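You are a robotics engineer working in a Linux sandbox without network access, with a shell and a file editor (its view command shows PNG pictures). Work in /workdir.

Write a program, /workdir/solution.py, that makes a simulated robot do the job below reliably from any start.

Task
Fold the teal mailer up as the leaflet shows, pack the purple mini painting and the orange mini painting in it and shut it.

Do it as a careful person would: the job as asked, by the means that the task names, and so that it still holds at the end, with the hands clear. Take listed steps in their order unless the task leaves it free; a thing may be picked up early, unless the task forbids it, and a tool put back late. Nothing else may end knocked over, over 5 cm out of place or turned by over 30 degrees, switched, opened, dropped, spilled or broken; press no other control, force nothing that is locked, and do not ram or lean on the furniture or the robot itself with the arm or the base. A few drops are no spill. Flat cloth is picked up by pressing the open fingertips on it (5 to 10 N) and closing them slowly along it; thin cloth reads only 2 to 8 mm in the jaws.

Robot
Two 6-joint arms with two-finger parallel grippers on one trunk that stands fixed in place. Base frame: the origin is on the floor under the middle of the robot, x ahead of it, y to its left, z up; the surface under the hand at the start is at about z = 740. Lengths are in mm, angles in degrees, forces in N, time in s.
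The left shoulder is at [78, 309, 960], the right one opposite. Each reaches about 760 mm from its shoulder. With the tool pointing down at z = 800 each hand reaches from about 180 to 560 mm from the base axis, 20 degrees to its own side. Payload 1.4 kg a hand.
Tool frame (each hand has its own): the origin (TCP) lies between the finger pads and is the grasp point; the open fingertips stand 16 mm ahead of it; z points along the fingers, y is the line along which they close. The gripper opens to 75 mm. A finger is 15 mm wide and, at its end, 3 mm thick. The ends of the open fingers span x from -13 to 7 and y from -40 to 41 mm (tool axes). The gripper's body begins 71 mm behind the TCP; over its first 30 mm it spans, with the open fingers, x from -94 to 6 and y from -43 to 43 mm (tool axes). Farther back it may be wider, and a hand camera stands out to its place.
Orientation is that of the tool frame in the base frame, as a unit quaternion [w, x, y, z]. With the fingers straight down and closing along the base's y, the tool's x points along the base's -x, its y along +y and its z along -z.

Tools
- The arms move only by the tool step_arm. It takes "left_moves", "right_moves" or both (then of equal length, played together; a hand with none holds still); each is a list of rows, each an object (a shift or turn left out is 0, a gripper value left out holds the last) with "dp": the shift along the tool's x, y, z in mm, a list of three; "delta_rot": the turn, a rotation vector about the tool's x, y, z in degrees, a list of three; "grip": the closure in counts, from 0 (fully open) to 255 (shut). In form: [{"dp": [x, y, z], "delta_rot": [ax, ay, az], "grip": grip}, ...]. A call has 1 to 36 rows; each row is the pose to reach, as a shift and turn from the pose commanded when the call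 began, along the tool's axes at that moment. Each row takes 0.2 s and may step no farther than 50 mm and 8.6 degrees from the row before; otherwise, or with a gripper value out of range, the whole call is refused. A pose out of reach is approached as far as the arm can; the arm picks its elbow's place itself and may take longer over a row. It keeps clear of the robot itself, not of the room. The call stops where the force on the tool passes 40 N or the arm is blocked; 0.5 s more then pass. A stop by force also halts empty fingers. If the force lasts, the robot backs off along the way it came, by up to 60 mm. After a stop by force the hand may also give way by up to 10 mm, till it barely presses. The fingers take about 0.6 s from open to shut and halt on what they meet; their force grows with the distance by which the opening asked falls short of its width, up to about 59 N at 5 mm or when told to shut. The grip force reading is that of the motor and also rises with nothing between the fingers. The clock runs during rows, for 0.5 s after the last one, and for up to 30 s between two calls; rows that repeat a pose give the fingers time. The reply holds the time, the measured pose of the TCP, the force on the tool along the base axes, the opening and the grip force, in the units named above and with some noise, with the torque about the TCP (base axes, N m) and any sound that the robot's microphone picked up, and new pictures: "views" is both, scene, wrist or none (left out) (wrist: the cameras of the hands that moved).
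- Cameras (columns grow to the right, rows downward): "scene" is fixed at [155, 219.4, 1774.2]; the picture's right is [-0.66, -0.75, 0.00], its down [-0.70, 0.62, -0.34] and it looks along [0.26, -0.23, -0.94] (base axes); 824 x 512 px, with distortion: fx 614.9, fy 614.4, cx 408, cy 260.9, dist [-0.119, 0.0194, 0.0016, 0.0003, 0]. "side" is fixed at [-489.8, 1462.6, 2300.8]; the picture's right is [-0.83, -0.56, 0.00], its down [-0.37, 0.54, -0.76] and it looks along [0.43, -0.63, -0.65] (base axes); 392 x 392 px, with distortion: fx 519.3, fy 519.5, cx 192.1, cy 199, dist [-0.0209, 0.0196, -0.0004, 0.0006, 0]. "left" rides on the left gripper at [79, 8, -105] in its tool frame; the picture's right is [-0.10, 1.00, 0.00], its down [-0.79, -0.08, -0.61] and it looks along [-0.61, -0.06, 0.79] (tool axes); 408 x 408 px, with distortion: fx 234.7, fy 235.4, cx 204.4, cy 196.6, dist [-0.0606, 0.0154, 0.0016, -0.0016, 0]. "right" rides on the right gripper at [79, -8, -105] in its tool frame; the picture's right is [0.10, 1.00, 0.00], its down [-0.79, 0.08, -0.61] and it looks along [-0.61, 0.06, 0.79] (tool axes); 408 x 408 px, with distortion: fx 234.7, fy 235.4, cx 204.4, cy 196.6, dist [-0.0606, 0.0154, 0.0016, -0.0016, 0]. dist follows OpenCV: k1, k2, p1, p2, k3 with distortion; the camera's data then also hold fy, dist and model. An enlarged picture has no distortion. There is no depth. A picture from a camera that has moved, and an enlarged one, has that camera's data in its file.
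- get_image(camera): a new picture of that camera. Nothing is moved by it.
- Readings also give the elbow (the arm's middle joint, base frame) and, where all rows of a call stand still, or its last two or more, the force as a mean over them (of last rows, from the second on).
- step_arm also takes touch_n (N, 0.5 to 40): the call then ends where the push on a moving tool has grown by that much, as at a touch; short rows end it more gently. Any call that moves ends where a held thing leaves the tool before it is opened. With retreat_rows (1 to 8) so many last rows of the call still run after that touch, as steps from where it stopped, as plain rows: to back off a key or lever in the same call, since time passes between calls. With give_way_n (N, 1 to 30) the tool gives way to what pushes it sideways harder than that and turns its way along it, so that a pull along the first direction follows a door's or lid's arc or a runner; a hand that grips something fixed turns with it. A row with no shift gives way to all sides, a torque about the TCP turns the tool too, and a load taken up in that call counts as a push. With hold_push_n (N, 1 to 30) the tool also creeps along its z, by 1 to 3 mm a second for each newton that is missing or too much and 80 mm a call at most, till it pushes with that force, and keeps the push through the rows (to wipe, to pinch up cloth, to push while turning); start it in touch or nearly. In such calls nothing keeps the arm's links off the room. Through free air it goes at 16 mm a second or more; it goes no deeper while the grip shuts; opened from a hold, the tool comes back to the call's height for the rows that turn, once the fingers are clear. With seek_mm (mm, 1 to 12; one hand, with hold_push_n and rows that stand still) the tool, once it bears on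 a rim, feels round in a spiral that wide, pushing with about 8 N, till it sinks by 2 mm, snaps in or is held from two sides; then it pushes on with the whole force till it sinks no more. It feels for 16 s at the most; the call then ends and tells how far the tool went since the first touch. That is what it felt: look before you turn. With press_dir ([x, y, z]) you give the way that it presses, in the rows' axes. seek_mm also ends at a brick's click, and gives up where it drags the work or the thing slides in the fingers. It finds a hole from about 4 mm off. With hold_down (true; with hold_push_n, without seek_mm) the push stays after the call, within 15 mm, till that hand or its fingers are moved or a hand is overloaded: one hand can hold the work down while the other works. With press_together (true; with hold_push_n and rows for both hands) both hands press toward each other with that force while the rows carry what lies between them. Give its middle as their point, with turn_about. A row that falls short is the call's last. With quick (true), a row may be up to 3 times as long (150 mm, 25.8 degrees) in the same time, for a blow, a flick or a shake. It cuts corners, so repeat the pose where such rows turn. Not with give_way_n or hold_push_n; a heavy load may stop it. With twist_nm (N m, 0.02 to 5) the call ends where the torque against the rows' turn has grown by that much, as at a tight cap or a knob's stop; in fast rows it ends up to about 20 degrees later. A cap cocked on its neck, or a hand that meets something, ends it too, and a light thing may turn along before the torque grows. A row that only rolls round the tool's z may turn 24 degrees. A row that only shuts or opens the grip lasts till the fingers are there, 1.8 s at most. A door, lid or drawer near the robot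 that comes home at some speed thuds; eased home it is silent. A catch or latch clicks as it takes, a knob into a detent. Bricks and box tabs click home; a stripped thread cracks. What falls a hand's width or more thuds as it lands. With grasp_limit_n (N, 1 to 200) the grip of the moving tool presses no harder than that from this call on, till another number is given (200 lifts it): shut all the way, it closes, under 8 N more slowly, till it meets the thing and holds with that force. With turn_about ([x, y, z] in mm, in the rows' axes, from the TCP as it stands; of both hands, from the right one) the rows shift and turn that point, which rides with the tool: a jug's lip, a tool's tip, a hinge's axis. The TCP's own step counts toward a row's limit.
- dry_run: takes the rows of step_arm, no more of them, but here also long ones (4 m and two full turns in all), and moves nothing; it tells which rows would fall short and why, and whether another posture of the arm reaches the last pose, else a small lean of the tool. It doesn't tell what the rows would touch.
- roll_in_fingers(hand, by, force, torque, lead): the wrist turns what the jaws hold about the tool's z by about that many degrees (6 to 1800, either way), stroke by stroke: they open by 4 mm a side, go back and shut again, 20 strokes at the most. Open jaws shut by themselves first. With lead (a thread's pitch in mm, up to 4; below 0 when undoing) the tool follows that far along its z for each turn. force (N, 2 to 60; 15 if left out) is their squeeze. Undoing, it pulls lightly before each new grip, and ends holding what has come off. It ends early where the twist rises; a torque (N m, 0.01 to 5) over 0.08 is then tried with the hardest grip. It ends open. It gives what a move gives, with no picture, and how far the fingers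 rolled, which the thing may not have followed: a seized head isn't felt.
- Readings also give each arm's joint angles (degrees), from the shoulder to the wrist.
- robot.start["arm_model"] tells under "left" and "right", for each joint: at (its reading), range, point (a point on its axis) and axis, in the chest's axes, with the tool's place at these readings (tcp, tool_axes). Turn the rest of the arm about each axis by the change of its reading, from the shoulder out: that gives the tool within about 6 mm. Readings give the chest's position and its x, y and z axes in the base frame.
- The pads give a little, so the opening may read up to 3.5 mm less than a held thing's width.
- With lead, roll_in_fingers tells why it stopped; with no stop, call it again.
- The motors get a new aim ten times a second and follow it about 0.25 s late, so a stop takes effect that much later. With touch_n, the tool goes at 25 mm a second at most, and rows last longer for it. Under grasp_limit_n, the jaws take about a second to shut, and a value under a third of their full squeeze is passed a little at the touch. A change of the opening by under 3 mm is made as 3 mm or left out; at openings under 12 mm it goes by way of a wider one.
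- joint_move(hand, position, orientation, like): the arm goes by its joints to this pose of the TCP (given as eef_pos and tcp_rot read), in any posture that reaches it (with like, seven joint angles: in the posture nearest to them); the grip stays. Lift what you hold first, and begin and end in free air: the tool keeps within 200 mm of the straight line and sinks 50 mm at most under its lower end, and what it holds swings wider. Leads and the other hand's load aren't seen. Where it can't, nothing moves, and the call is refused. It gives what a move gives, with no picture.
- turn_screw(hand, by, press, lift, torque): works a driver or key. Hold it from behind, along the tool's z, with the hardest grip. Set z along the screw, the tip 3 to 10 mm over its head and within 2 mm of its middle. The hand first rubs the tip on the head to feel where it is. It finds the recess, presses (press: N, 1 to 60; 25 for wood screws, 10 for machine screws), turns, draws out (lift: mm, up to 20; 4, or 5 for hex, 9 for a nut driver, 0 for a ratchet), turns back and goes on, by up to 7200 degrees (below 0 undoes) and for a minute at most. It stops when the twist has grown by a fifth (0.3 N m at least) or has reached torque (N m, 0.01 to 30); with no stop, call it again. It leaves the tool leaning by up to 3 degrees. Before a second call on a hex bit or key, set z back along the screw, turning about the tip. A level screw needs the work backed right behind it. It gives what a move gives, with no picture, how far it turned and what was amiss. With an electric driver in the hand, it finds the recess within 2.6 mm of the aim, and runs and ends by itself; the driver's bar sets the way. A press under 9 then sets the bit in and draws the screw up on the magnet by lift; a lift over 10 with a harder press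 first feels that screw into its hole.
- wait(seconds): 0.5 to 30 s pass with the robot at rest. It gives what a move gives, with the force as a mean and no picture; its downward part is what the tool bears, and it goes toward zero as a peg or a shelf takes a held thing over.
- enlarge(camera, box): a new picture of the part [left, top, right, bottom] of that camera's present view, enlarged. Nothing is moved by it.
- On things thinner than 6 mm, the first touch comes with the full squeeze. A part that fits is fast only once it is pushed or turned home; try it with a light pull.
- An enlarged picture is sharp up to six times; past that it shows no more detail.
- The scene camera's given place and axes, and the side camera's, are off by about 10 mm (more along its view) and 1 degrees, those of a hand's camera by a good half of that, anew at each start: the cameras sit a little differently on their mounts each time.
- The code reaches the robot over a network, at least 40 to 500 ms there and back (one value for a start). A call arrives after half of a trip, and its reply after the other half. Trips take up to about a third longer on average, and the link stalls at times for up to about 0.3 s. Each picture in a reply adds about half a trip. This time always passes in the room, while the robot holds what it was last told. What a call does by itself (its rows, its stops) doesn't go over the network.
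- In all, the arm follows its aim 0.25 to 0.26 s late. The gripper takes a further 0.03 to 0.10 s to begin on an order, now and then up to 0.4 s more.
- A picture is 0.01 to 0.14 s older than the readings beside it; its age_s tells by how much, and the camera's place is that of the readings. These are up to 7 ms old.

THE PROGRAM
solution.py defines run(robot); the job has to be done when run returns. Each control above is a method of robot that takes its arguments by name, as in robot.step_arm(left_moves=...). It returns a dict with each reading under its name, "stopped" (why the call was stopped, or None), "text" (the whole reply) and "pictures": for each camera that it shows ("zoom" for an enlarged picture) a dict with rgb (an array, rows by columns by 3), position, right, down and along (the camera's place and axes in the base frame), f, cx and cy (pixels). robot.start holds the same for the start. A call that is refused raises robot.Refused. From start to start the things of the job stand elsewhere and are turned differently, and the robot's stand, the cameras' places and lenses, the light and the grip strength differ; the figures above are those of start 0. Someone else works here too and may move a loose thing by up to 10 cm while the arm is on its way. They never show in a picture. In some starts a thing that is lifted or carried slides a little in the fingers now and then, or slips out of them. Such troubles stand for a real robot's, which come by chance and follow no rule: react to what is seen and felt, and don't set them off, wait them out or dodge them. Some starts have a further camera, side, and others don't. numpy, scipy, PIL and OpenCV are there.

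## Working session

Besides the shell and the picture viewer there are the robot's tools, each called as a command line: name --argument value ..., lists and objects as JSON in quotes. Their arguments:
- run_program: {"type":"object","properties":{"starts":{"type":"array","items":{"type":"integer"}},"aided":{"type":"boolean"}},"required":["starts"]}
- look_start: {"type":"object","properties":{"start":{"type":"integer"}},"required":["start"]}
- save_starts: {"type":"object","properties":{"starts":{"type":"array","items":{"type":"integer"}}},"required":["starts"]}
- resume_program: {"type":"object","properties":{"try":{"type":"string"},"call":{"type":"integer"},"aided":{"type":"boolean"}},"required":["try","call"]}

Start 0 reads:
clock: 0.0
left_eef_pos: [360.1, 474.8, 953.6]
left_tcp_rot: [0.002, -0.003, 1.0, 0.014]
left_contact_force: [1.0, -0.2, -0.6]
left_ft_torque: [-0.01, 0.03, 0.0]
left_opening: 74.9
left_grip_force: 0.1
left_joint angles: [-26.4, 24.6, 0.0, 80.5, 74.0, 91.3, -26.1]
left_elbow: [175.9, 358.1, 1199.9]
right_eef_pos: [348.6, -184.8, 952.8]
right_tcp_rot: [0.003, 0.0, 1.0, 0.008]
right_contact_force: [0.2, -0.1, 0.2]
right_ft_torque: [0.0, -0.01, 0.02]
right_opening: 74.9
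right_grip_force: 0.0
right_joint angles: [18.7, 17.1, 0.0, 90.9, 71.3, 89.3, 18.7]
right_elbow: [153.0, -269.1, 1211.9]
chest position: [-0.1, -0.1, 960.0]
chest axes: [[1.0, 0.0, 0.0], [0.0, 1.0, 0.0], [0.0, 0.0, 1.0]]
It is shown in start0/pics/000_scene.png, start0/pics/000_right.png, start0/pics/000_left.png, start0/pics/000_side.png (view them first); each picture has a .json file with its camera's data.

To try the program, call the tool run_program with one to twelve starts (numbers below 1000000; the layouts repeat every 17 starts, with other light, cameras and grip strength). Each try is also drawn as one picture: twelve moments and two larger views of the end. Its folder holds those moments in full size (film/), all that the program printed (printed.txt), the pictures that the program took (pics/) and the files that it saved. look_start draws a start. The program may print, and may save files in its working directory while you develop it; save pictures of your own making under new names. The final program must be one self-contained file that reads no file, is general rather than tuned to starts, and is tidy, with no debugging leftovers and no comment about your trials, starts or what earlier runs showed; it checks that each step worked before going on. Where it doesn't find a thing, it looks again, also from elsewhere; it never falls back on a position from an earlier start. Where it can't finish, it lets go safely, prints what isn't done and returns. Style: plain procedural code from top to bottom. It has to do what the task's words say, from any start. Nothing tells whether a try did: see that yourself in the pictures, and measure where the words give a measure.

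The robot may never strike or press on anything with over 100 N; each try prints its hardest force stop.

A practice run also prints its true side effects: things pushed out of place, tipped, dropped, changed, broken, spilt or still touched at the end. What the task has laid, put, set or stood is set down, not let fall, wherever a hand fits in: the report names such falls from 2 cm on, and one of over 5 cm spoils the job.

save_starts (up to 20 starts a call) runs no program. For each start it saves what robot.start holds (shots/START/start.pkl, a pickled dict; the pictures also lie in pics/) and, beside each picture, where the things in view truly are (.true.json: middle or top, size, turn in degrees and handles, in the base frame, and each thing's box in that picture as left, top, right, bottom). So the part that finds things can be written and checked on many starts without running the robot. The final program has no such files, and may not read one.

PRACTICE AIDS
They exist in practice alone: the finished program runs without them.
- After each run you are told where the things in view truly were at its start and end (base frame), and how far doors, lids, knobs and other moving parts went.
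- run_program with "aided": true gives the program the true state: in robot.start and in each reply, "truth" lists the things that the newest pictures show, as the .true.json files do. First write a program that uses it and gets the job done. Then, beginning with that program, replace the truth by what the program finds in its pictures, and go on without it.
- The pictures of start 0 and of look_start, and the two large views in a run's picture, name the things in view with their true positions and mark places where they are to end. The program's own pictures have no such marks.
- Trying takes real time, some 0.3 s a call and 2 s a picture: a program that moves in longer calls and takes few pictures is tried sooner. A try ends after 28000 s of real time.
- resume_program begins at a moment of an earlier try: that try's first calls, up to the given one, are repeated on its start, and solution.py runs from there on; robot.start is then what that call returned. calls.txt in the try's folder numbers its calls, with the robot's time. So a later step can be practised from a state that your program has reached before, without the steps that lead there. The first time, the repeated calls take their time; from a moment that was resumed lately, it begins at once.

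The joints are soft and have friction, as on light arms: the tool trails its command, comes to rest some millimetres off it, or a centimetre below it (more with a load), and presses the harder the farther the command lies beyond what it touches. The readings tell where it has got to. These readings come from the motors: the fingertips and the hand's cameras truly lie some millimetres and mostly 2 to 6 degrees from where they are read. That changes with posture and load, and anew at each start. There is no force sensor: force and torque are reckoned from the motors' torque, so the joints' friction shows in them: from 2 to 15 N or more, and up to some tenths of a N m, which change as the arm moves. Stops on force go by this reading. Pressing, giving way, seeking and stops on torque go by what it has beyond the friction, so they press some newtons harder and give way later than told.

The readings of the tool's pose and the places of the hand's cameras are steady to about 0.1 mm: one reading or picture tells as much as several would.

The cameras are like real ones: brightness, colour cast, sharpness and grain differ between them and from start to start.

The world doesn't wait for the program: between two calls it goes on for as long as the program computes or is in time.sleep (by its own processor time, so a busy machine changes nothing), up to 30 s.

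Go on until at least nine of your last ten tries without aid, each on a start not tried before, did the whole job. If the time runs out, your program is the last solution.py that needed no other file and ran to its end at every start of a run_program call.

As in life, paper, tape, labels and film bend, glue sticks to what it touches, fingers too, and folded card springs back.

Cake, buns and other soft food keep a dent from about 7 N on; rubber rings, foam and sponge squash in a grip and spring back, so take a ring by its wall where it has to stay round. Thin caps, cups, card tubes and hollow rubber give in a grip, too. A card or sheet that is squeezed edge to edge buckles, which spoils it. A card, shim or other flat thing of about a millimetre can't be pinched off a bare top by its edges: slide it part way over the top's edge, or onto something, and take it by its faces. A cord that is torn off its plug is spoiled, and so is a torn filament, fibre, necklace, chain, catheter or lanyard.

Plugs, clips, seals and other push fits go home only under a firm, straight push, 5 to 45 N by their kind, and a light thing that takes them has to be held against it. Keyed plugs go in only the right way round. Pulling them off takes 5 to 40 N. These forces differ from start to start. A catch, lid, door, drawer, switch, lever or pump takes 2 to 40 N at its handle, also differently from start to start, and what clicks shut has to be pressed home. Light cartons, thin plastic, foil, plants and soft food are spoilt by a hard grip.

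```bash
cd /workdir; ls -laR . | head -60; for f in start0/pics/*.json; do echo $f; cat $f; echo; done; nproc; free -g; python3 -V
```

```text
.:
total 16
drwxr-xr-x  4 agent agent 4096 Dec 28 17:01 .
drwxr-xr-x 22 root  root  4096 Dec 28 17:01 ..
drwxr-xr-x  2 agent agent 4096 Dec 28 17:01 pics
drwxr-xr-x  3 agent agent 4096 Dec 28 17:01 start0

./pics:
total 8
drwxr-xr-x 2 agent agent 4096 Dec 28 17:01 .
drwxr-xr-x 4 agent agent 4096 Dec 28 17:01 ..

./start0:
total 12
drwxr-xr-x 3 agent agent 4096 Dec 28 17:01 .
drwxr-xr-x 4 agent agent 4096 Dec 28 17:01 ..
drwxr-xr-x 2 agent agent 4096 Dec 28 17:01 pics

./start0/pics:
total 1232
drwxr-xr-x 2 agent agent   4096 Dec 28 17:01 .
drwxr-xr-x 3 agent agent   4096 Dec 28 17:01 ..
-rw-r--r-- 1 agent agent    276 Jan  1  1970 000_left.json
-rw-r--r-- 1 agent agent 216110 Jan  1  1970 000_left.png
-rw-r--r-- 1 agent agent    276 Jan  1  1970 000_right.json
-rw-r--r-- 1 agent agent 250360 Jan  1  1970 000_right.png
-rw-r--r-- 1 agent agent    272 Jan  1  1970 000_scene.json
-rw-r--r-- 1 agent agent 552477 Jan  1  1970 000_scene.png
-rw-r--r-- 1 agent agent    276 Jan  1  1970 000_side.json
-rw-r--r-- 1 agent agent 211570 Jan  1  1970 000_side.png
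start0/pics/000_left.json
{"position": [280.1, 478.9, 1058.3], "right": [0.0932, 0.9953, 0.0272], "down": [0.7845, -0.0903, 0.6136], "along": [0.6131, -0.0358, -0.7892], "f": 234.7, "cx": 204.4, "cy": 196.6, "fy": 235.4, "dist": [-0.0606, 0.0154, 0.0016, -0.0016, 0], "model": "radial", "age_s": 0.083}
start0/pics/000_right.json
{"position": [268.2, -194.2, 1056.5], "right": [-0.0976, 0.9951, 0.0133], "down": [0.7828, 0.0685, 0.6185], "along": [0.6146, 0.0708, -0.7857], "f": 234.7, "cx": 204.4, "cy": 196.6, "fy": 235.4, "dist": [-0.0606, 0.0154, 0.0016, -0.0016, 0], "model": "radial", "age_s": 0.081}
start0/pics/000_scene.json
{"position": [155.0, 219.4, 1774.2], "right": [-0.6624, -0.7491, 0.0], "down": [-0.7037, 0.6223, -0.3428], "along": [0.2568, -0.2271, -0.9394], "f": 614.9, "cx": 408.0, "cy": 260.9, "fy": 614.4, "dist": [-0.119, 0.0194, 0.0016, 0.0003, 0], "model": "radial", "age_s": 0.1}
start0/pics/000_side.json
{"position": [-489.8, 1462.6, 2300.8], "right": [-0.8254, -0.5645, 0.0], "down": [-0.368, 0.5381, -0.7583], "along": [0.4281, -0.626, -0.6519], "f": 519.3, "cx": 192.1, "cy": 199.0, "fy": 519.5, "dist": [-0.0209, 0.0196, -0.0004, 0.0006, 0], "model": "radial", "age_s": 0.106}
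2
               total        used        free      shared  buff/cache   available
Mem:               3           0           3           0           0           3
Swap:              0           0           0
Python 3.13.15
```

View /workdir/start0/pics/000_scene.png

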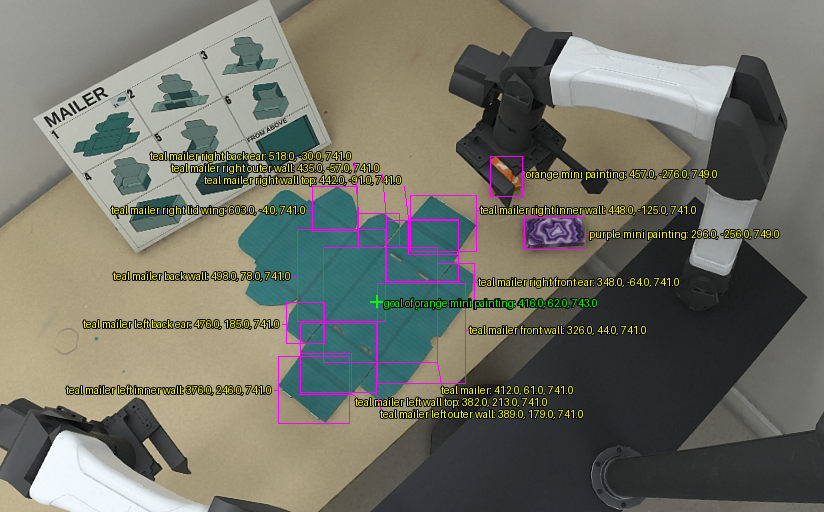

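View /workdir/start0/pics/000_right.png

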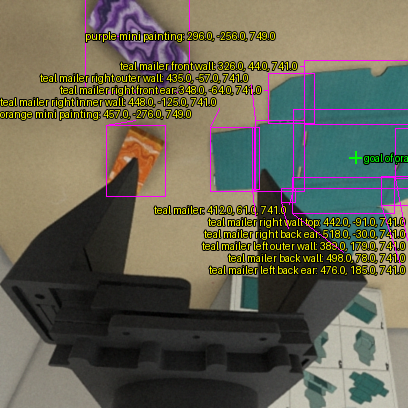

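View /workdir/start0/pics/000_left.png

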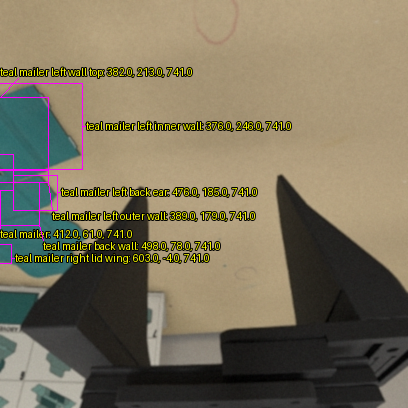

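View /workdir/start0/pics/000_side.png

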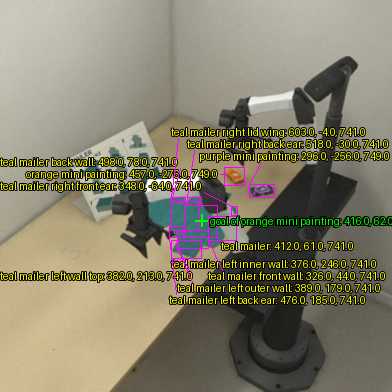

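save_starts --starts '[0,1,2,3,4,5,6,7,8,9,10,11,12,13,14,15,16]'

```text
shots/0: start.pkl, pics/000_scene.true.json, pics/000_right.true.json, pics/000_left.true.json, pics/000_side.true.json
shots/1: start.pkl, pics/000_scene.true.json, pics/000_right.true.json, pics/000_left.true.json, pics/000_side.true.json
shots/2: start.pkl, pics/000_scene.true.json, pics/000_right.true.json, pics/000_left.true.json, pics/000_side.true.json
shots/3: start.pkl, pics/000_scene.true.json, pics/000_right.true.json, pics/000_left.true.json, pics/000_side.true.json
shots/4: start.pkl, pics/000_scene.true.json, pics/000_right.true.json, pics/000_left.true.json, pics/000_side.true.json
shots/5: start.pkl, pics/000_scene.true.json, pics/000_right.true.json, pics/000_left.true.json, pics/000_side.true.json
shots/6: start.pkl, pics/000_scene.true.json, pics/000_right.true.json, pics/000_left.true.json, pics/000_side.true.json
shots/7: start.pkl, pics/000_scene.true.json, pics/000_right.true.json, pics/000_left.true.json, pics/000_side.true.json
shots/8: start.pkl, pics/000_scene.true.json, pics/000_right.true.json, pics/000_left.true.json, pics/000_side.true.json
shots/9: start.pkl, pics/000_scene.true.json, pics/000_right.true.json, pics/000_left.true.json, pics/000_side.true.json
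shots/10: start.pkl, pics/000_scene.true.json, pics/000_right.true.json, pics/000_left.true.json, pics/000_side.true.json
shots/11: start.pkl, pics/000_scene.true.json, pics/000_right.true.json, pics/000_left.true.json, pics/000_side.true.json
shots/12: start.pkl, pics/000_scene.true.json, pics/000_right.true.json, pics/000_left.true.json, pics/000_side.true.json
shots/13: start.pkl, pics/000_scene.true.json, pics/000_right.true.json, pics/000_left.true.json, pics/000_side.true.json
shots/14: start.pkl, pics/000_scene.true.json, pics/000_right.true.json, pics/000_left.true.json, pics/000_side.true.json
shots/15: start.pkl, pics/000_scene.true.json, pics/000_right.true.json, pics/000_left.true.json, pics/000_side.true.json
shots/16: start.pkl, pics/000_scene.true.json, pics/000_right.true.json, pics/000_left.true.json, pics/000_side.true.json
```

```bash
cd /workdir; cat > solution.py <<'E'
import numpy as np, pickle
def run(robot):
    s=robot.start
    for k,v in s.items():
        if k!='pictures': print(k, v)
    print([m for m in dir(robot) if not m.startswith('_')])
    for box in ([20,0,345,255],[60,80,160,170],[130,50,230,130],[200,20,300,100],[80,130,180,220],[160,100,260,180],[230,70,330,140],[230,100,330,190],[100,170,200,250],[160,140,270,220],[220,160,500,440],[340,180,490,320],[260,290,400,430],[230,170,380,320]):
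        r=robot.enlarge(camera='scene',box=box)
        print({k:(v if k!='rgb' else v.shape) for k,v in r['pictures']['zoom'].items()})
    print(r['text'])
E
```

```text
(no output)
```

run_program --starts '[0]' --aided true

```text
start 0: the program ran to its end; ended at 5 s after 14 calls; force stops 0; side effects: none; picture: runs/002_start0/film.png
truly, at the start (base frame, mm): teal mailer middle [412.0, 61.0, 741.0], turned -79.0 degrees; purple mini painting middle [296.0, -256.0, 749.0], turned 50.0 degrees; teal mailer inside top [416.0, 62.0, 743.0], turned -79.0 degrees; orange mini painting middle [457.0, -276.0, 749.0], turned -26.0 degrees; teal mailer right inner wall middle [448.0, -125.0, 741.0], turned to 0.0 degrees (shut 90.0, open 0.0); teal mailer right front ear middle [348.0, -64.0, 741.0], turned to -0.0 degrees (shut 90.0, open 0.0); teal mailer right wall top middle [442.0, -91.0, 741.0], turned to 0.0 degrees (shut 90.0, open 0.0); teal mailer right outer wall middle [435.0, -57.0, 741.0], turned to -0.0 degrees (shut 90.0, open 0.0); teal mailer left inner wall middle [376.0, 246.0, 741.0], turned to 0.0 degrees (shut 90.0, open 0.0); teal mailer right back ear middle [518.0, -30.0, 741.0], turned to 0.0 degrees (shut 90.0, open 0.0); teal mailer front wall middle [326.0, 44.0, 741.0], turned to 0.0 degrees (shut 90.0, open 0.0); teal mailer left wall top middle [382.0, 213.0, 741.0], turned to 0.0 degrees (shut 90.0, open 0.0); teal mailer left outer wall middle [389.0, 179.0, 741.0], turned to -0.0 degrees (shut 90.0, open 0.0); teal mailer back wall middle [498.0, 78.0, 741.0], turned to -0.0 degrees (shut 90.0, open 0.0); teal mailer left back ear middle [476.0, 185.0, 741.0], turned to 0.0 degrees (shut 90.0, open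 0.0); teal mailer right lid wing middle [603.0, -4.0, 741.0], turned to 0.0 degrees (shut 90.0, open 0.0)
truly, at the end (base frame, mm): teal mailer middle [412.0, 61.0, 741.0], turned -79.0 degrees; purple mini painting middle [296.0, -256.0, 749.0], turned 50.0 degrees; teal mailer inside top [416.0, 62.0, 743.0], turned -79.0 degrees; orange mini painting middle [457.0, -276.0, 749.0], turned -26.0 degrees; teal mailer right inner wall middle [448.0, -125.0, 741.0], turned to 0.0 degrees (shut 90.0, open 0.0); teal mailer right front ear middle [348.0, -64.0, 741.0], turned to -0.0 degrees (shut 90.0, open 0.0); teal mailer right wall top middle [442.0, -91.0, 741.0], turned to 0.0 degrees (shut 90.0, open 0.0); teal mailer right outer wall middle [435.0, -57.0, 741.0], turned to -0.0 degrees (shut 90.0, open 0.0); teal mailer left inner wall middle [376.0, 246.0, 741.0], turned to 0.0 degrees (shut 90.0, open 0.0); teal mailer right back ear middle [518.0, -30.0, 741.0], turned to 0.0 degrees (shut 90.0, open 0.0); teal mailer front wall middle [326.0, 44.0, 741.0], turned to 0.0 degrees (shut 90.0, open 0.0); teal mailer left wall top middle [382.0, 213.0, 741.0], turned to 0.0 degrees (shut 90.0, open 0.0); teal mailer left outer wall middle [389.0, 179.0, 741.0], turned to -0.0 degrees (shut 90.0, open 0.0); teal mailer back wall middle [498.0, 78.0, 741.0], turned to -0.0 degrees (shut 90.0, open 0.0); teal mailer left back ear middle [476.0, 185.0, 741.0], turned to 0.0 degrees (shut 90.0, open 0.0); teal mailer right lid wing middle [603.0, -4.0, 741.0], turned to 0.0 degrees (shut 90.0, open 0.0)
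truly, parts that move: teal mailer right inner wall turns from 90 (shut) to 0 (open) degrees: 0 at the start, 0 to 0 on the way, 0 at the end; teal mailer right front ear turns from 90 (shut) to 0 (open) degrees: -0 at the start, -0 to -0 on the way, -0 at the end; teal mailer right wall top turns from 90 (shut) to 0 (open) degrees: 0 at the start, 0 to 0 on the way, 0 at the end; teal mailer right outer wall turns from 90 (shut) to 0 (open) degrees: -0 at the start, -0 to -0 on the way, -0 at the end; teal mailer left inner wall turns from 90 (shut) to 0 (open) degrees: 0 at the start, 0 to 0 on the way, 0 at the end; teal mailer right back ear turns from 90 (shut) to 0 (open) degrees: 0 at the start, 0 to 0 on the way, 0 at the end; teal mailer front wall turns from 90 (shut) to 0 (open) degrees: 0 at the start, 0 to 0 on the way, 0 at the end; teal mailer left wall top turns from 90 (shut) to 0 (open) degrees: 0 at the start, 0 to 0 on the way, 0 at the end
0.3428]), 'along': array([ 0.2568, -0.2271, -0.9394]), 'f': 3300.7, 'cx': 1953.3, 'cy': 735.5, 'age_s': 0.097, 'rgb': (511, 824, 3)}
{'position': array([ 155. ,  219.4, 1774.2]), 'right': array([-0.6624, -0.7491,  0.    ]), 'down': array([-0.7037,  0.6223, -0.3428]), 'along': array([ 0.2568, -0.2271, -0.9394]), 'f': 3726.8, 'cx': 1639.1, 'cy': 1006.7, 'age_s': 0.111, 'rgb': (511, 824, 3)}
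{'position': array([ 155. ,  219.4, 1774.2]), 'right': array([-0.6624, -0.7491,  0.    ]), 'down': array([-0.7037,  0.6223, -0.3428]), 'along': array([ 0.2568, -0.2271, -0.9394]), 'f': 4258.6, 'cx': 1314.9, 'cy': 1355.6, 'age_s': 0.081, 'rgb': (511, 824, 3)}
{'position': array([ 155. ,  219.4, 1774.2]), 'right': array([-0.6624, -0.7491,  0.    ]), 'down': array([-0.7037,  0.6223, -0.3428]), 'along': array([ 0.2568, -0.2271, -0.9394]), 'f': 3376.6, 'cx': 1125.5, 'cy': 902.4, 'age_s': 0.085, 'rgb': (511, 824, 3)}
{'position': array([ 155. ,  219.4, 1774.2]), 'right': array([-0.6624, -0.7491,  0.    ]), 'down': array([-0.7037,  0.6223, -0.3428]), 'along': array([ 0.2568, -0.2271, -0.9394]), 'f': 3770.7, 'cx': 2036.6, 'cy': 579.3, 'age_s': 0.113, 'rgb': (511, 824, 3)}
{'position': array([ 155. ,  219.4, 1774.2]), 'right': array([-0.6624, -0.7491,  0.    ]), 'down': array([-0.7037,  0.6223, -0.3428]), 'along': array([ 0.2568, -0.2271, -0.9394]), 'f': 3782.9, 'cx': 1622.2, 'cy': 765.1, 'age_s': 0.093, 'rgb': (511, 824, 3)}
{'position': array([ 155. ,  219.4, 1774.2]), 'right': array([-0.6624, -0.7491,  0.    ]), 'down': array([-0.7037,  0.6223, -0.3428]), 'along': array([ 0.2568, -0.2271, -0.9394]), 'f': 1100.6, 'cx': 500.4, 'cy': 183.7, 'age_s': 0.107, 'rgb': (511, 824, 3)}
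{'position': array([ 155. ,  219.4, 1774.2]), 'right': array([-0.6624, -0.7491,  0.    ]), 'down': array([-0.7037,  0.6223, -0.3428]), 'along': array([ 0.2568, -0.2271, -0.9394]), 'f': 2233.3, 'cx': 386.3, 'cy': 295.4, 'age_s': 0.101, 'rgb': (511, 824, 3)}
{'position': array([ 155. ,  219.4, 1774.2]), 'right': array([-0.6624, -0.7491,  0.    ]), 'down': array([-0.7037,  0.6223, -0.3428]), 'along': array([ 0.2568, -0.2271, -0.9394]), 'f': 2202.5, 'cx': 695.5, 'cy': -104.3, 'age_s': 0.105, 'rgb': (511, 824, 3)}
{'position': array([ 155. ,  219.4, 1774.2]), 'right': array([-0.6624, -0.7491,  0.    ]), 'down': array([-0.7037,  0.6223, -0.3428]), 'along': array([ 0.2568, -0.2271, -0.9394]), 'f': 2066.8, 'cx': 762.2, 'cy': 310.3, 'age_s': 0.109, 'rgb': (511, 824, 3)}
3.36 times; it has an f, cx and cy of its own
```

```bash
cd /workdir; ls -R runs/002_start0 | head -60; cut -c1-1500 runs/002_start0/printed.txt | head -40; cat shots/0/pics/000_scene.true.json
```

```text
runs/002_start0:
calls.txt
film
film.png
pics
printed.txt
solution.py

runs/002_start0/film:
00_0s.png
01_0s.png
02_0s.png
03_0s.png
04_0s.png
05_0s.png
06_5s.png
07_5s.png
08_5s.png
09_5s.png
10_5s.png
11_5s.png

runs/002_start0/pics:
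000_left.json
000_left.png
000_right.json
000_right.png
000_scene.json
000_scene.png
000_side.json
000_side.png
001_zoom.json
001_zoom.png
002_zoom.json
002_zoom.png
003_zoom.json
003_zoom.png
004_zoom.json
004_zoom.png
005_zoom.json
005_zoom.png
006_zoom.json
006_zoom.png
007_zoom.json
007_zoom.png
008_zoom.json
008_zoom.png
009_zoom.json
009_zoom.png
010_zoom.json
010_zoom.png
011_zoom.json
011_zoom.png
012_zoom.json
012_zoom.png
013_zoom.json
013_zoom.png
014_zoom.json
014_zoom.png
stopped None
text clock: 0.0
left_eef_pos: [360.1, 474.8, 953.6]
left_tcp_rot: [0.002, -0.003, 1.0, 0.014]
left_contact_force: [1.0, -0.2, -0.6]
left_ft_torque: [-0.01, 0.03, 0.0]
left_opening: 74.9
left_grip_force: 0.1
left_joint angles: [-26.4, 24.6, 0.0, 80.5, 74.0, 91.3, -26.1]
left_elbow: [175.9, 358.1, 1199.9]
right_eef_pos: [348.6, -184.8, 952.8]
right_tcp_rot: [0.003, 0.0, 1.0, 0.008]
right_contact_force: [0.2, -0.1, 0.2]
right_ft_torque: [0.0, -0.01, 0.02]
right_opening: 74.9
right_grip_force: 0.0
right_joint angles: [18.7, 17.1, 0.0, 90.9, 71.3, 89.3, 18.7]
right_elbow: [153.0, -269.1, 1211.9]
chest position: [-0.1, -0.1, 960.0]
chest axes: [[1.0, 0.0, 0.0], [0.0, 1.0, 0.0], [0.0, 0.0, 1.0]]
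clock 0.0
left_eef_pos [360.1, 474.8, 953.6]
left_tcp_rot [0.002, -0.003, 1.0, 0.014]
left_contact_force [1.0, -0.2, -0.6]
left_ft_torque [-0.01, 0.03, 0.0]
left_opening 74.9
left_grip_force 0.1
left_joint angles [-26.4, 24.6, 0.0, 80.5, 74.0, 91.3, -26.1]
left_elbow [175.9, 358.1, 1199.9]
right_eef_pos [348.6, -184.8, 952.8]
right_tcp_rot [0.003, 0.0, 1.0, 0.008]
right_contact_force [0.2, -0.1, 0.2]
right_ft_torque [0.0, -0.01, 0.02]
right_opening 74.9
right_grip_force 0.0
right_joint angles [18.7, 17.1, 0.0, 90.9, 71.3, 89.3, 18.7]
right_elbow [153.0, -269.1, 1211.9]
chest position [-0.1, -0.1, 960.0]
chest axes [[1.0, 0.0, 0.0], [0.0, 1.0, 0.0], [0.0, 0.0, 1.0]]
truth [{'name': 'teal mailer', 'centre': [412.0, 61.0, 741.0], 'size': [176.0, 113.0, 3.0], 'yaw': -79.0, 'tilt': 0, 'foot_top_z': [740.0, 743.0]}, {'name': 'purple mini painting', 'centre': [296.0, -256.0, 749.0], 'size': [102.0, 51.0, 18.0], 'yaw': 50.0, 'tilt': 0, 'foot_top_z': [740.0, 758.0]}, {'name': 'teal mailer inside', 'top': [416.0, 62.0, 743.0], 'size': [132.0, 86.0], 'yaw': -79.0}, {'name': 'orange mini painting', 'centre': [457.0, -276.0, 749.0], 'size': [102.0, 51.0, 18.0], 'yaw': -26.0, 'tilt': 0, 'foot_top_z': [740.0, 758.0]}, {'name': 'teal mailer right inner wall', 'centre': [448.0, -125.0, 741.0], 'handles': [[453.0, -148.0, 741.0]], 'moves': 'turns', 'axis': [-0.98, -0.19, 0.0], 'pivot': [442.0, -94.0, 741.0], 'now': 0.0, 'shut_open': [90.0, 0.0]}, {'name': 'teal mailer right front ear', 'centre': [348.0, -64.0, 741.0], 'handles': [[356.0, -82.0, 741.0]], 'moves': 'turns', 'axis': [-0.98, -0.19, 0.0], 'pivot': [341.0, -40.0, 741.0], 'now': -0.0, 'shut_open': [90.0, 0.0]}, {'name': 'teal mailer right wall top', 'centre': [442.0, -91.0, 741.0], 'moves': 'turns', 'axis': [-0.98, -0.19, 0.0], 'pivot':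 [441.0, -88.0, 741.0], 'now': 0.0, 'shut_open': [90.0, 0.0]}, {'name': 'teal mailer right outer wall', 'centre': [435.0, -57.0, 741.0], 'moves': 'turns', 'axis': [-0.98, -0.19, 0.0], 'pivot': [429.0, -26.0, 741.0], 'now': -0.0, 'shut_open': [90.0, 0.0]}, {'name': 'teal mailer left inner wall', 'centre': [376.0, 246.0, 741.0], 'handles': [[371.0, 269.0, 741.0]], '
{"time_s": 0.0, "things": [{"name": "teal mailer", "centre": [412.0, 61.0, 741.0], "size": [176.0, 113.0, 3.0], "yaw": -79.0, "tilt": 0, "foot_top_z": [740.0, 743.0], "box": [323, 247, 437, 362]}, {"name": "purple mini painting", "centre": [296.0, -256.0, 749.0], "size": [102.0, 51.0, 18.0], "yaw": 50.0, "tilt": 0, "foot_top_z": [740.0, 758.0], "box": [524, 217, 585, 249]}, {"name": "teal mailer inside", "top": [416.0, 62.0, 743.0], "size": [132.0, 86.0], "yaw": -79.0}, {"name": "orange mini painting", "centre": [457.0, -276.0, 749.0], "size": [102.0, 51.0, 18.0], "yaw": -26.0, "tilt": 0, "foot_top_z": [740.0, 758.0], "box": [490, 156, 522, 196]}, {"name": "teal mailer right inner wall", "centre": [448.0, -125.0, 741.0], "handles": [[453.0, -148.0, 741.0]], "moves": "turns", "axis": [-0.98, -0.19, 0.0], "pivot": [442.0, -94.0, 741.0], "now": 0.0, "shut_open": [90.0, 0.0], "box": [410, 195, 476, 251]}, {"name": "teal mailer right front ear", "centre": [348.0, -64.0, 741.0], "handles": [[356.0, -82.0, 741.0]], "moves": "turns", "axis": [-0.98, -0.19, 0.0], "pivot": [341.0, -40.0, 741.0], "now": -0.0, "shut_open": [90.0, 0.0], "box": [437, 263, 474, 303]}, {"name": "teal mailer right wall top", "centre": [442.0, -91.0, 741.0], "moves": "turns", "axis": [-0.98, -0.19, 0.0], "pivot": [441.0, -88.0, 741.0], "now": 0.0, "shut_open": [90.0, 0.0], "box": [408, 219, 458, 254]}, {"name": "teal mailer right outer wall", "centre":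 [435.0, -57.0, 741.0], "moves": "turns", "axis": [-0.98, -0.19, 0.0], "pivot": [429.0, -26.0, 741.0], "now": -0.0, "shut_open": [90.0, 0.0], "box": [386, 220, 458, 281]}, {"name": "teal mailer left inner wall", "centre": [376.0, 246.0, 741.0], "handles": [[371.0, 269.0, 741.0]], "moves": "turns", "axis": [0.98, 0.19, 0.0], "pivot": [382.0, 216.0, 741.0], "now": 0.0, "shut_open": [90.0, 0.0], "box": [278, 356, 349, 423]}, {"name": "teal mailer right back ear", "centre": [518.0, -30.0, 741.0], "handles": [[518.0, -50.0, 741.0]], "moves": "turns", "axis": [-0.98, -0.19, 0.0], "pivot": [515.0, -5.0, 741.0], "now": 0.0, "shut_open": [90.0, 0.0], "box": [358, 213, 399, 247]}, {"name": "teal mailer front wall", "centre": [326.0, 44.0, 741.0], "moves": "turns", "axis": [-0.19, 0.98, 0.0], "pivot": [357.0, 50.0, 741.0], "now": 0.0, "shut_open": [90.0, 0.0], "box": [377, 283, 465, 383]}, {"name": "teal mailer left wall top", "centre": [382.0, 213.0, 741.0], "moves": "turns", "axis": [0.98, 0.19, 0.0], "pivot": [383.0, 209.0, 741.0], "now": 0.0, "shut_open": [90.0, 0.0], "box": [300, 353, 351, 394]}, {"name": "teal mailer left outer wall", "centre": [389.0, 179.0, 741.0], "moves": "turns", "axis": [0.98, 0.19, 0.0], "pivot": [395.0, 147.0, 741.0], "now": -0.0, "shut_open": [90.0, 0.0], "box": [300, 323, 376, 392]}, {"name": "teal mailer back wall", "centre": [498.0, 78.0, 741.0], "moves": "turns", "axis": [0.19, -0.98, 0.0], "pivot": [467.0, 72.0, 741.0], "now": -0.0, "shut_open": [90.0, 0.0], "box": [297, 229, 385, 321]}, {"name": "teal mailer left back ear", "centre": [476.0, 185.0, 741.0], "handles": [[468.0, 204.0, 741.0]], "moves": "turns", "axis": [0.98, 0.19, 0.0], "pivot": [483.0, 161.0, 741.0], "now": 0.0, "shut_open": [90.0, 0.0], "box": [286, 302, 324, 343]}, {"name": "teal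 mailer right lid wing", "centre": [603.0, -4.0, 741.0], "handles": [[618.0, -24.0, 741.0]], "moves": "turns", "axis": [-0.98, -0.19, 0.0], "pivot": [596.0, 18.0, 741.0], "now": 0.0, "shut_open": [90.0, 0.0], "box": [312, 186, 357, 231]}]}
```

View /workdir/runs/002_start0/pics/001_zoom.png

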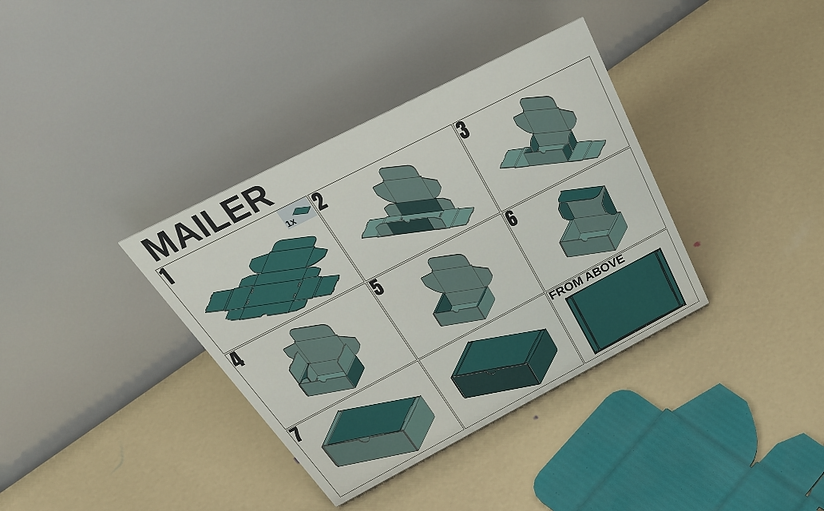

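View /workdir/runs/002_start0/pics/011_zoom.png

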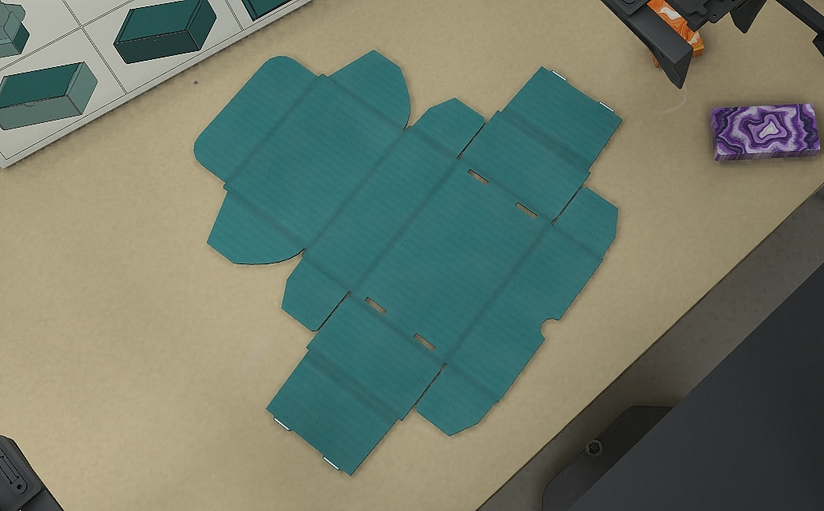

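```bash
cd /workdir; python3 -c "
import pickle
s=pickle.load(open('shots/0/start.pkl','rb'))
print(s.keys()); print(s['arm_model'])
"; grep -n "^\['" runs/002_start0/printed.txt
```

```text
dict_keys(['stopped', 'text', 'clock', 'left_eef_pos', 'left_tcp_rot', 'left_contact_force', 'left_ft_torque', 'left_opening', 'left_grip_force', 'left_joint angles', 'left_elbow', 'right_eef_pos', 'right_tcp_rot', 'right_contact_force', 'right_ft_torque', 'right_opening', 'right_grip_force', 'right_joint angles', 'right_elbow', 'chest position', 'chest axes', 'pictures', 'arm_model'])
{'left': {'at': [-26.36, 24.61, 0.0, 80.49, 73.96, 91.34, -26.11], 'range': [[-148.0, 173.0], [-88.0, 118.0], [0.0, 0.0], [2.0, 175.0], [-88.0, 88.0], [2.0, 178.0], [-118.0, 118.0]], 'point': [[60.0, 300.0, -40.9], [77.9, 308.9, 0.0], [77.9, 308.9, 0.0], [176.4, 357.7, 240.0], [402.4, 469.7, 234.1], [438.8, 487.8, 160.7], [403.6, 471.2, 124.8]], 'axis': [[0.0, 0.0, -1.0], [-0.4441, 0.896, 0.0], [0.0, 0.0, 0.0], [-0.4441, 0.896, 0.0], [-0.4441, 0.896, 0.0], [0.8959, 0.444, 0.0163], [-0.0042, -0.0282, 0.9996]], 'slides': [False, False, False, False, False, False, False], 'tcp': [360.1, 474.7, -6.3], 'tool_axes': [[-1.0, -0.0045, -0.0043], [-0.0047, 0.9996, 0.0281], [0.0042, 0.0282, -0.9996]]}, 'right': {'at': [18.74, 17.13, 0.0, 90.94, 71.32, 89.28, 18.7], 'range': [[-148.0, 173.0], [-88.0, 118.0], [0.0, 0.0], [2.0, 175.0], [-88.0, 88.0], [2.0, 178.0], [-118.0, 118.0]], 'point': [[60.0, -300.0, -40.9], [78.9, -293.6, 0.0], [78.9, -293.6, 0.0], [152.6, -268.6, 252.3], [390.8, -187.8, 233.4], [428.9, -174.8, 159.8], [391.7, -187.0, 124.1]], 'axis': [[0.0, 0.0, 1.0], [-0.3213, 0.947, 0.0], [0.0, 0.0, 0.0], [-0.3213, 0.947, 0.0], [-0.3213, 0.947, 0.0], [-0.9469, -0.3213, -0.0108], [0.0062, 0.0154, -0.9999]],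 'slides': [False, False, False, False, False, False, False], 'tcp': [348.5, -185.0, -7.2], 'tool_axes': [[-1.0, -0.0007, -0.0062], [-0.0008, 0.9999, 0.0154], [0.0062, 0.0154, -0.9999]]}}
42:['Refused', 'start']
```

```bash
cd /workdir; python3 -c "
import cv2,numpy as np
ims=[cv2.imread('runs/002_start0/pics/%03d_zoom.png'%i) for i in range(2,11)]
for i in ims: print(i.shape)
cv2.imwrite('pics/leaf_a.png',np.vstack([np.hstack([ims[0][:511],ims[1][:511]]),np.hstack([ims[2][:511],ims[3][:511]])]))
cv2.imwrite('pics/leaf_b.png',np.vstack([np.hstack([ims[4][:511],ims[5][:511]]),np.hstack([ims[7][:511],ims[8][:511]])]))
ims=[cv2.imread('shots/%d/pics/000_scene.png'%i) for i in range(17)]
ims=[cv2.putText(cv2.resize(im,(618,384),interpolation=cv2.INTER_AREA),str(i),(10,30),0,1,(0,0,255),2) for i,im in enumerate(ims)]
ims.append(ims[0]*0)
cv2.imwrite('pics/all_a.png',np.vstack([np.hstack(ims[j*3:j*3+3]) for j in range(3)]))
cv2.imwrite('pics/all_b.png',np.vstack([np.hstack(ims[j*3:j*3+3]) for j in range(3,6)]))
"
```

```text
(511, 824, 3)
(511, 824, 3)
(511, 824, 3)
(511, 824, 3)
(511, 824, 3)
(511, 824, 3)
(511, 824, 3)
(511, 824, 3)
(511, 824, 3)
```

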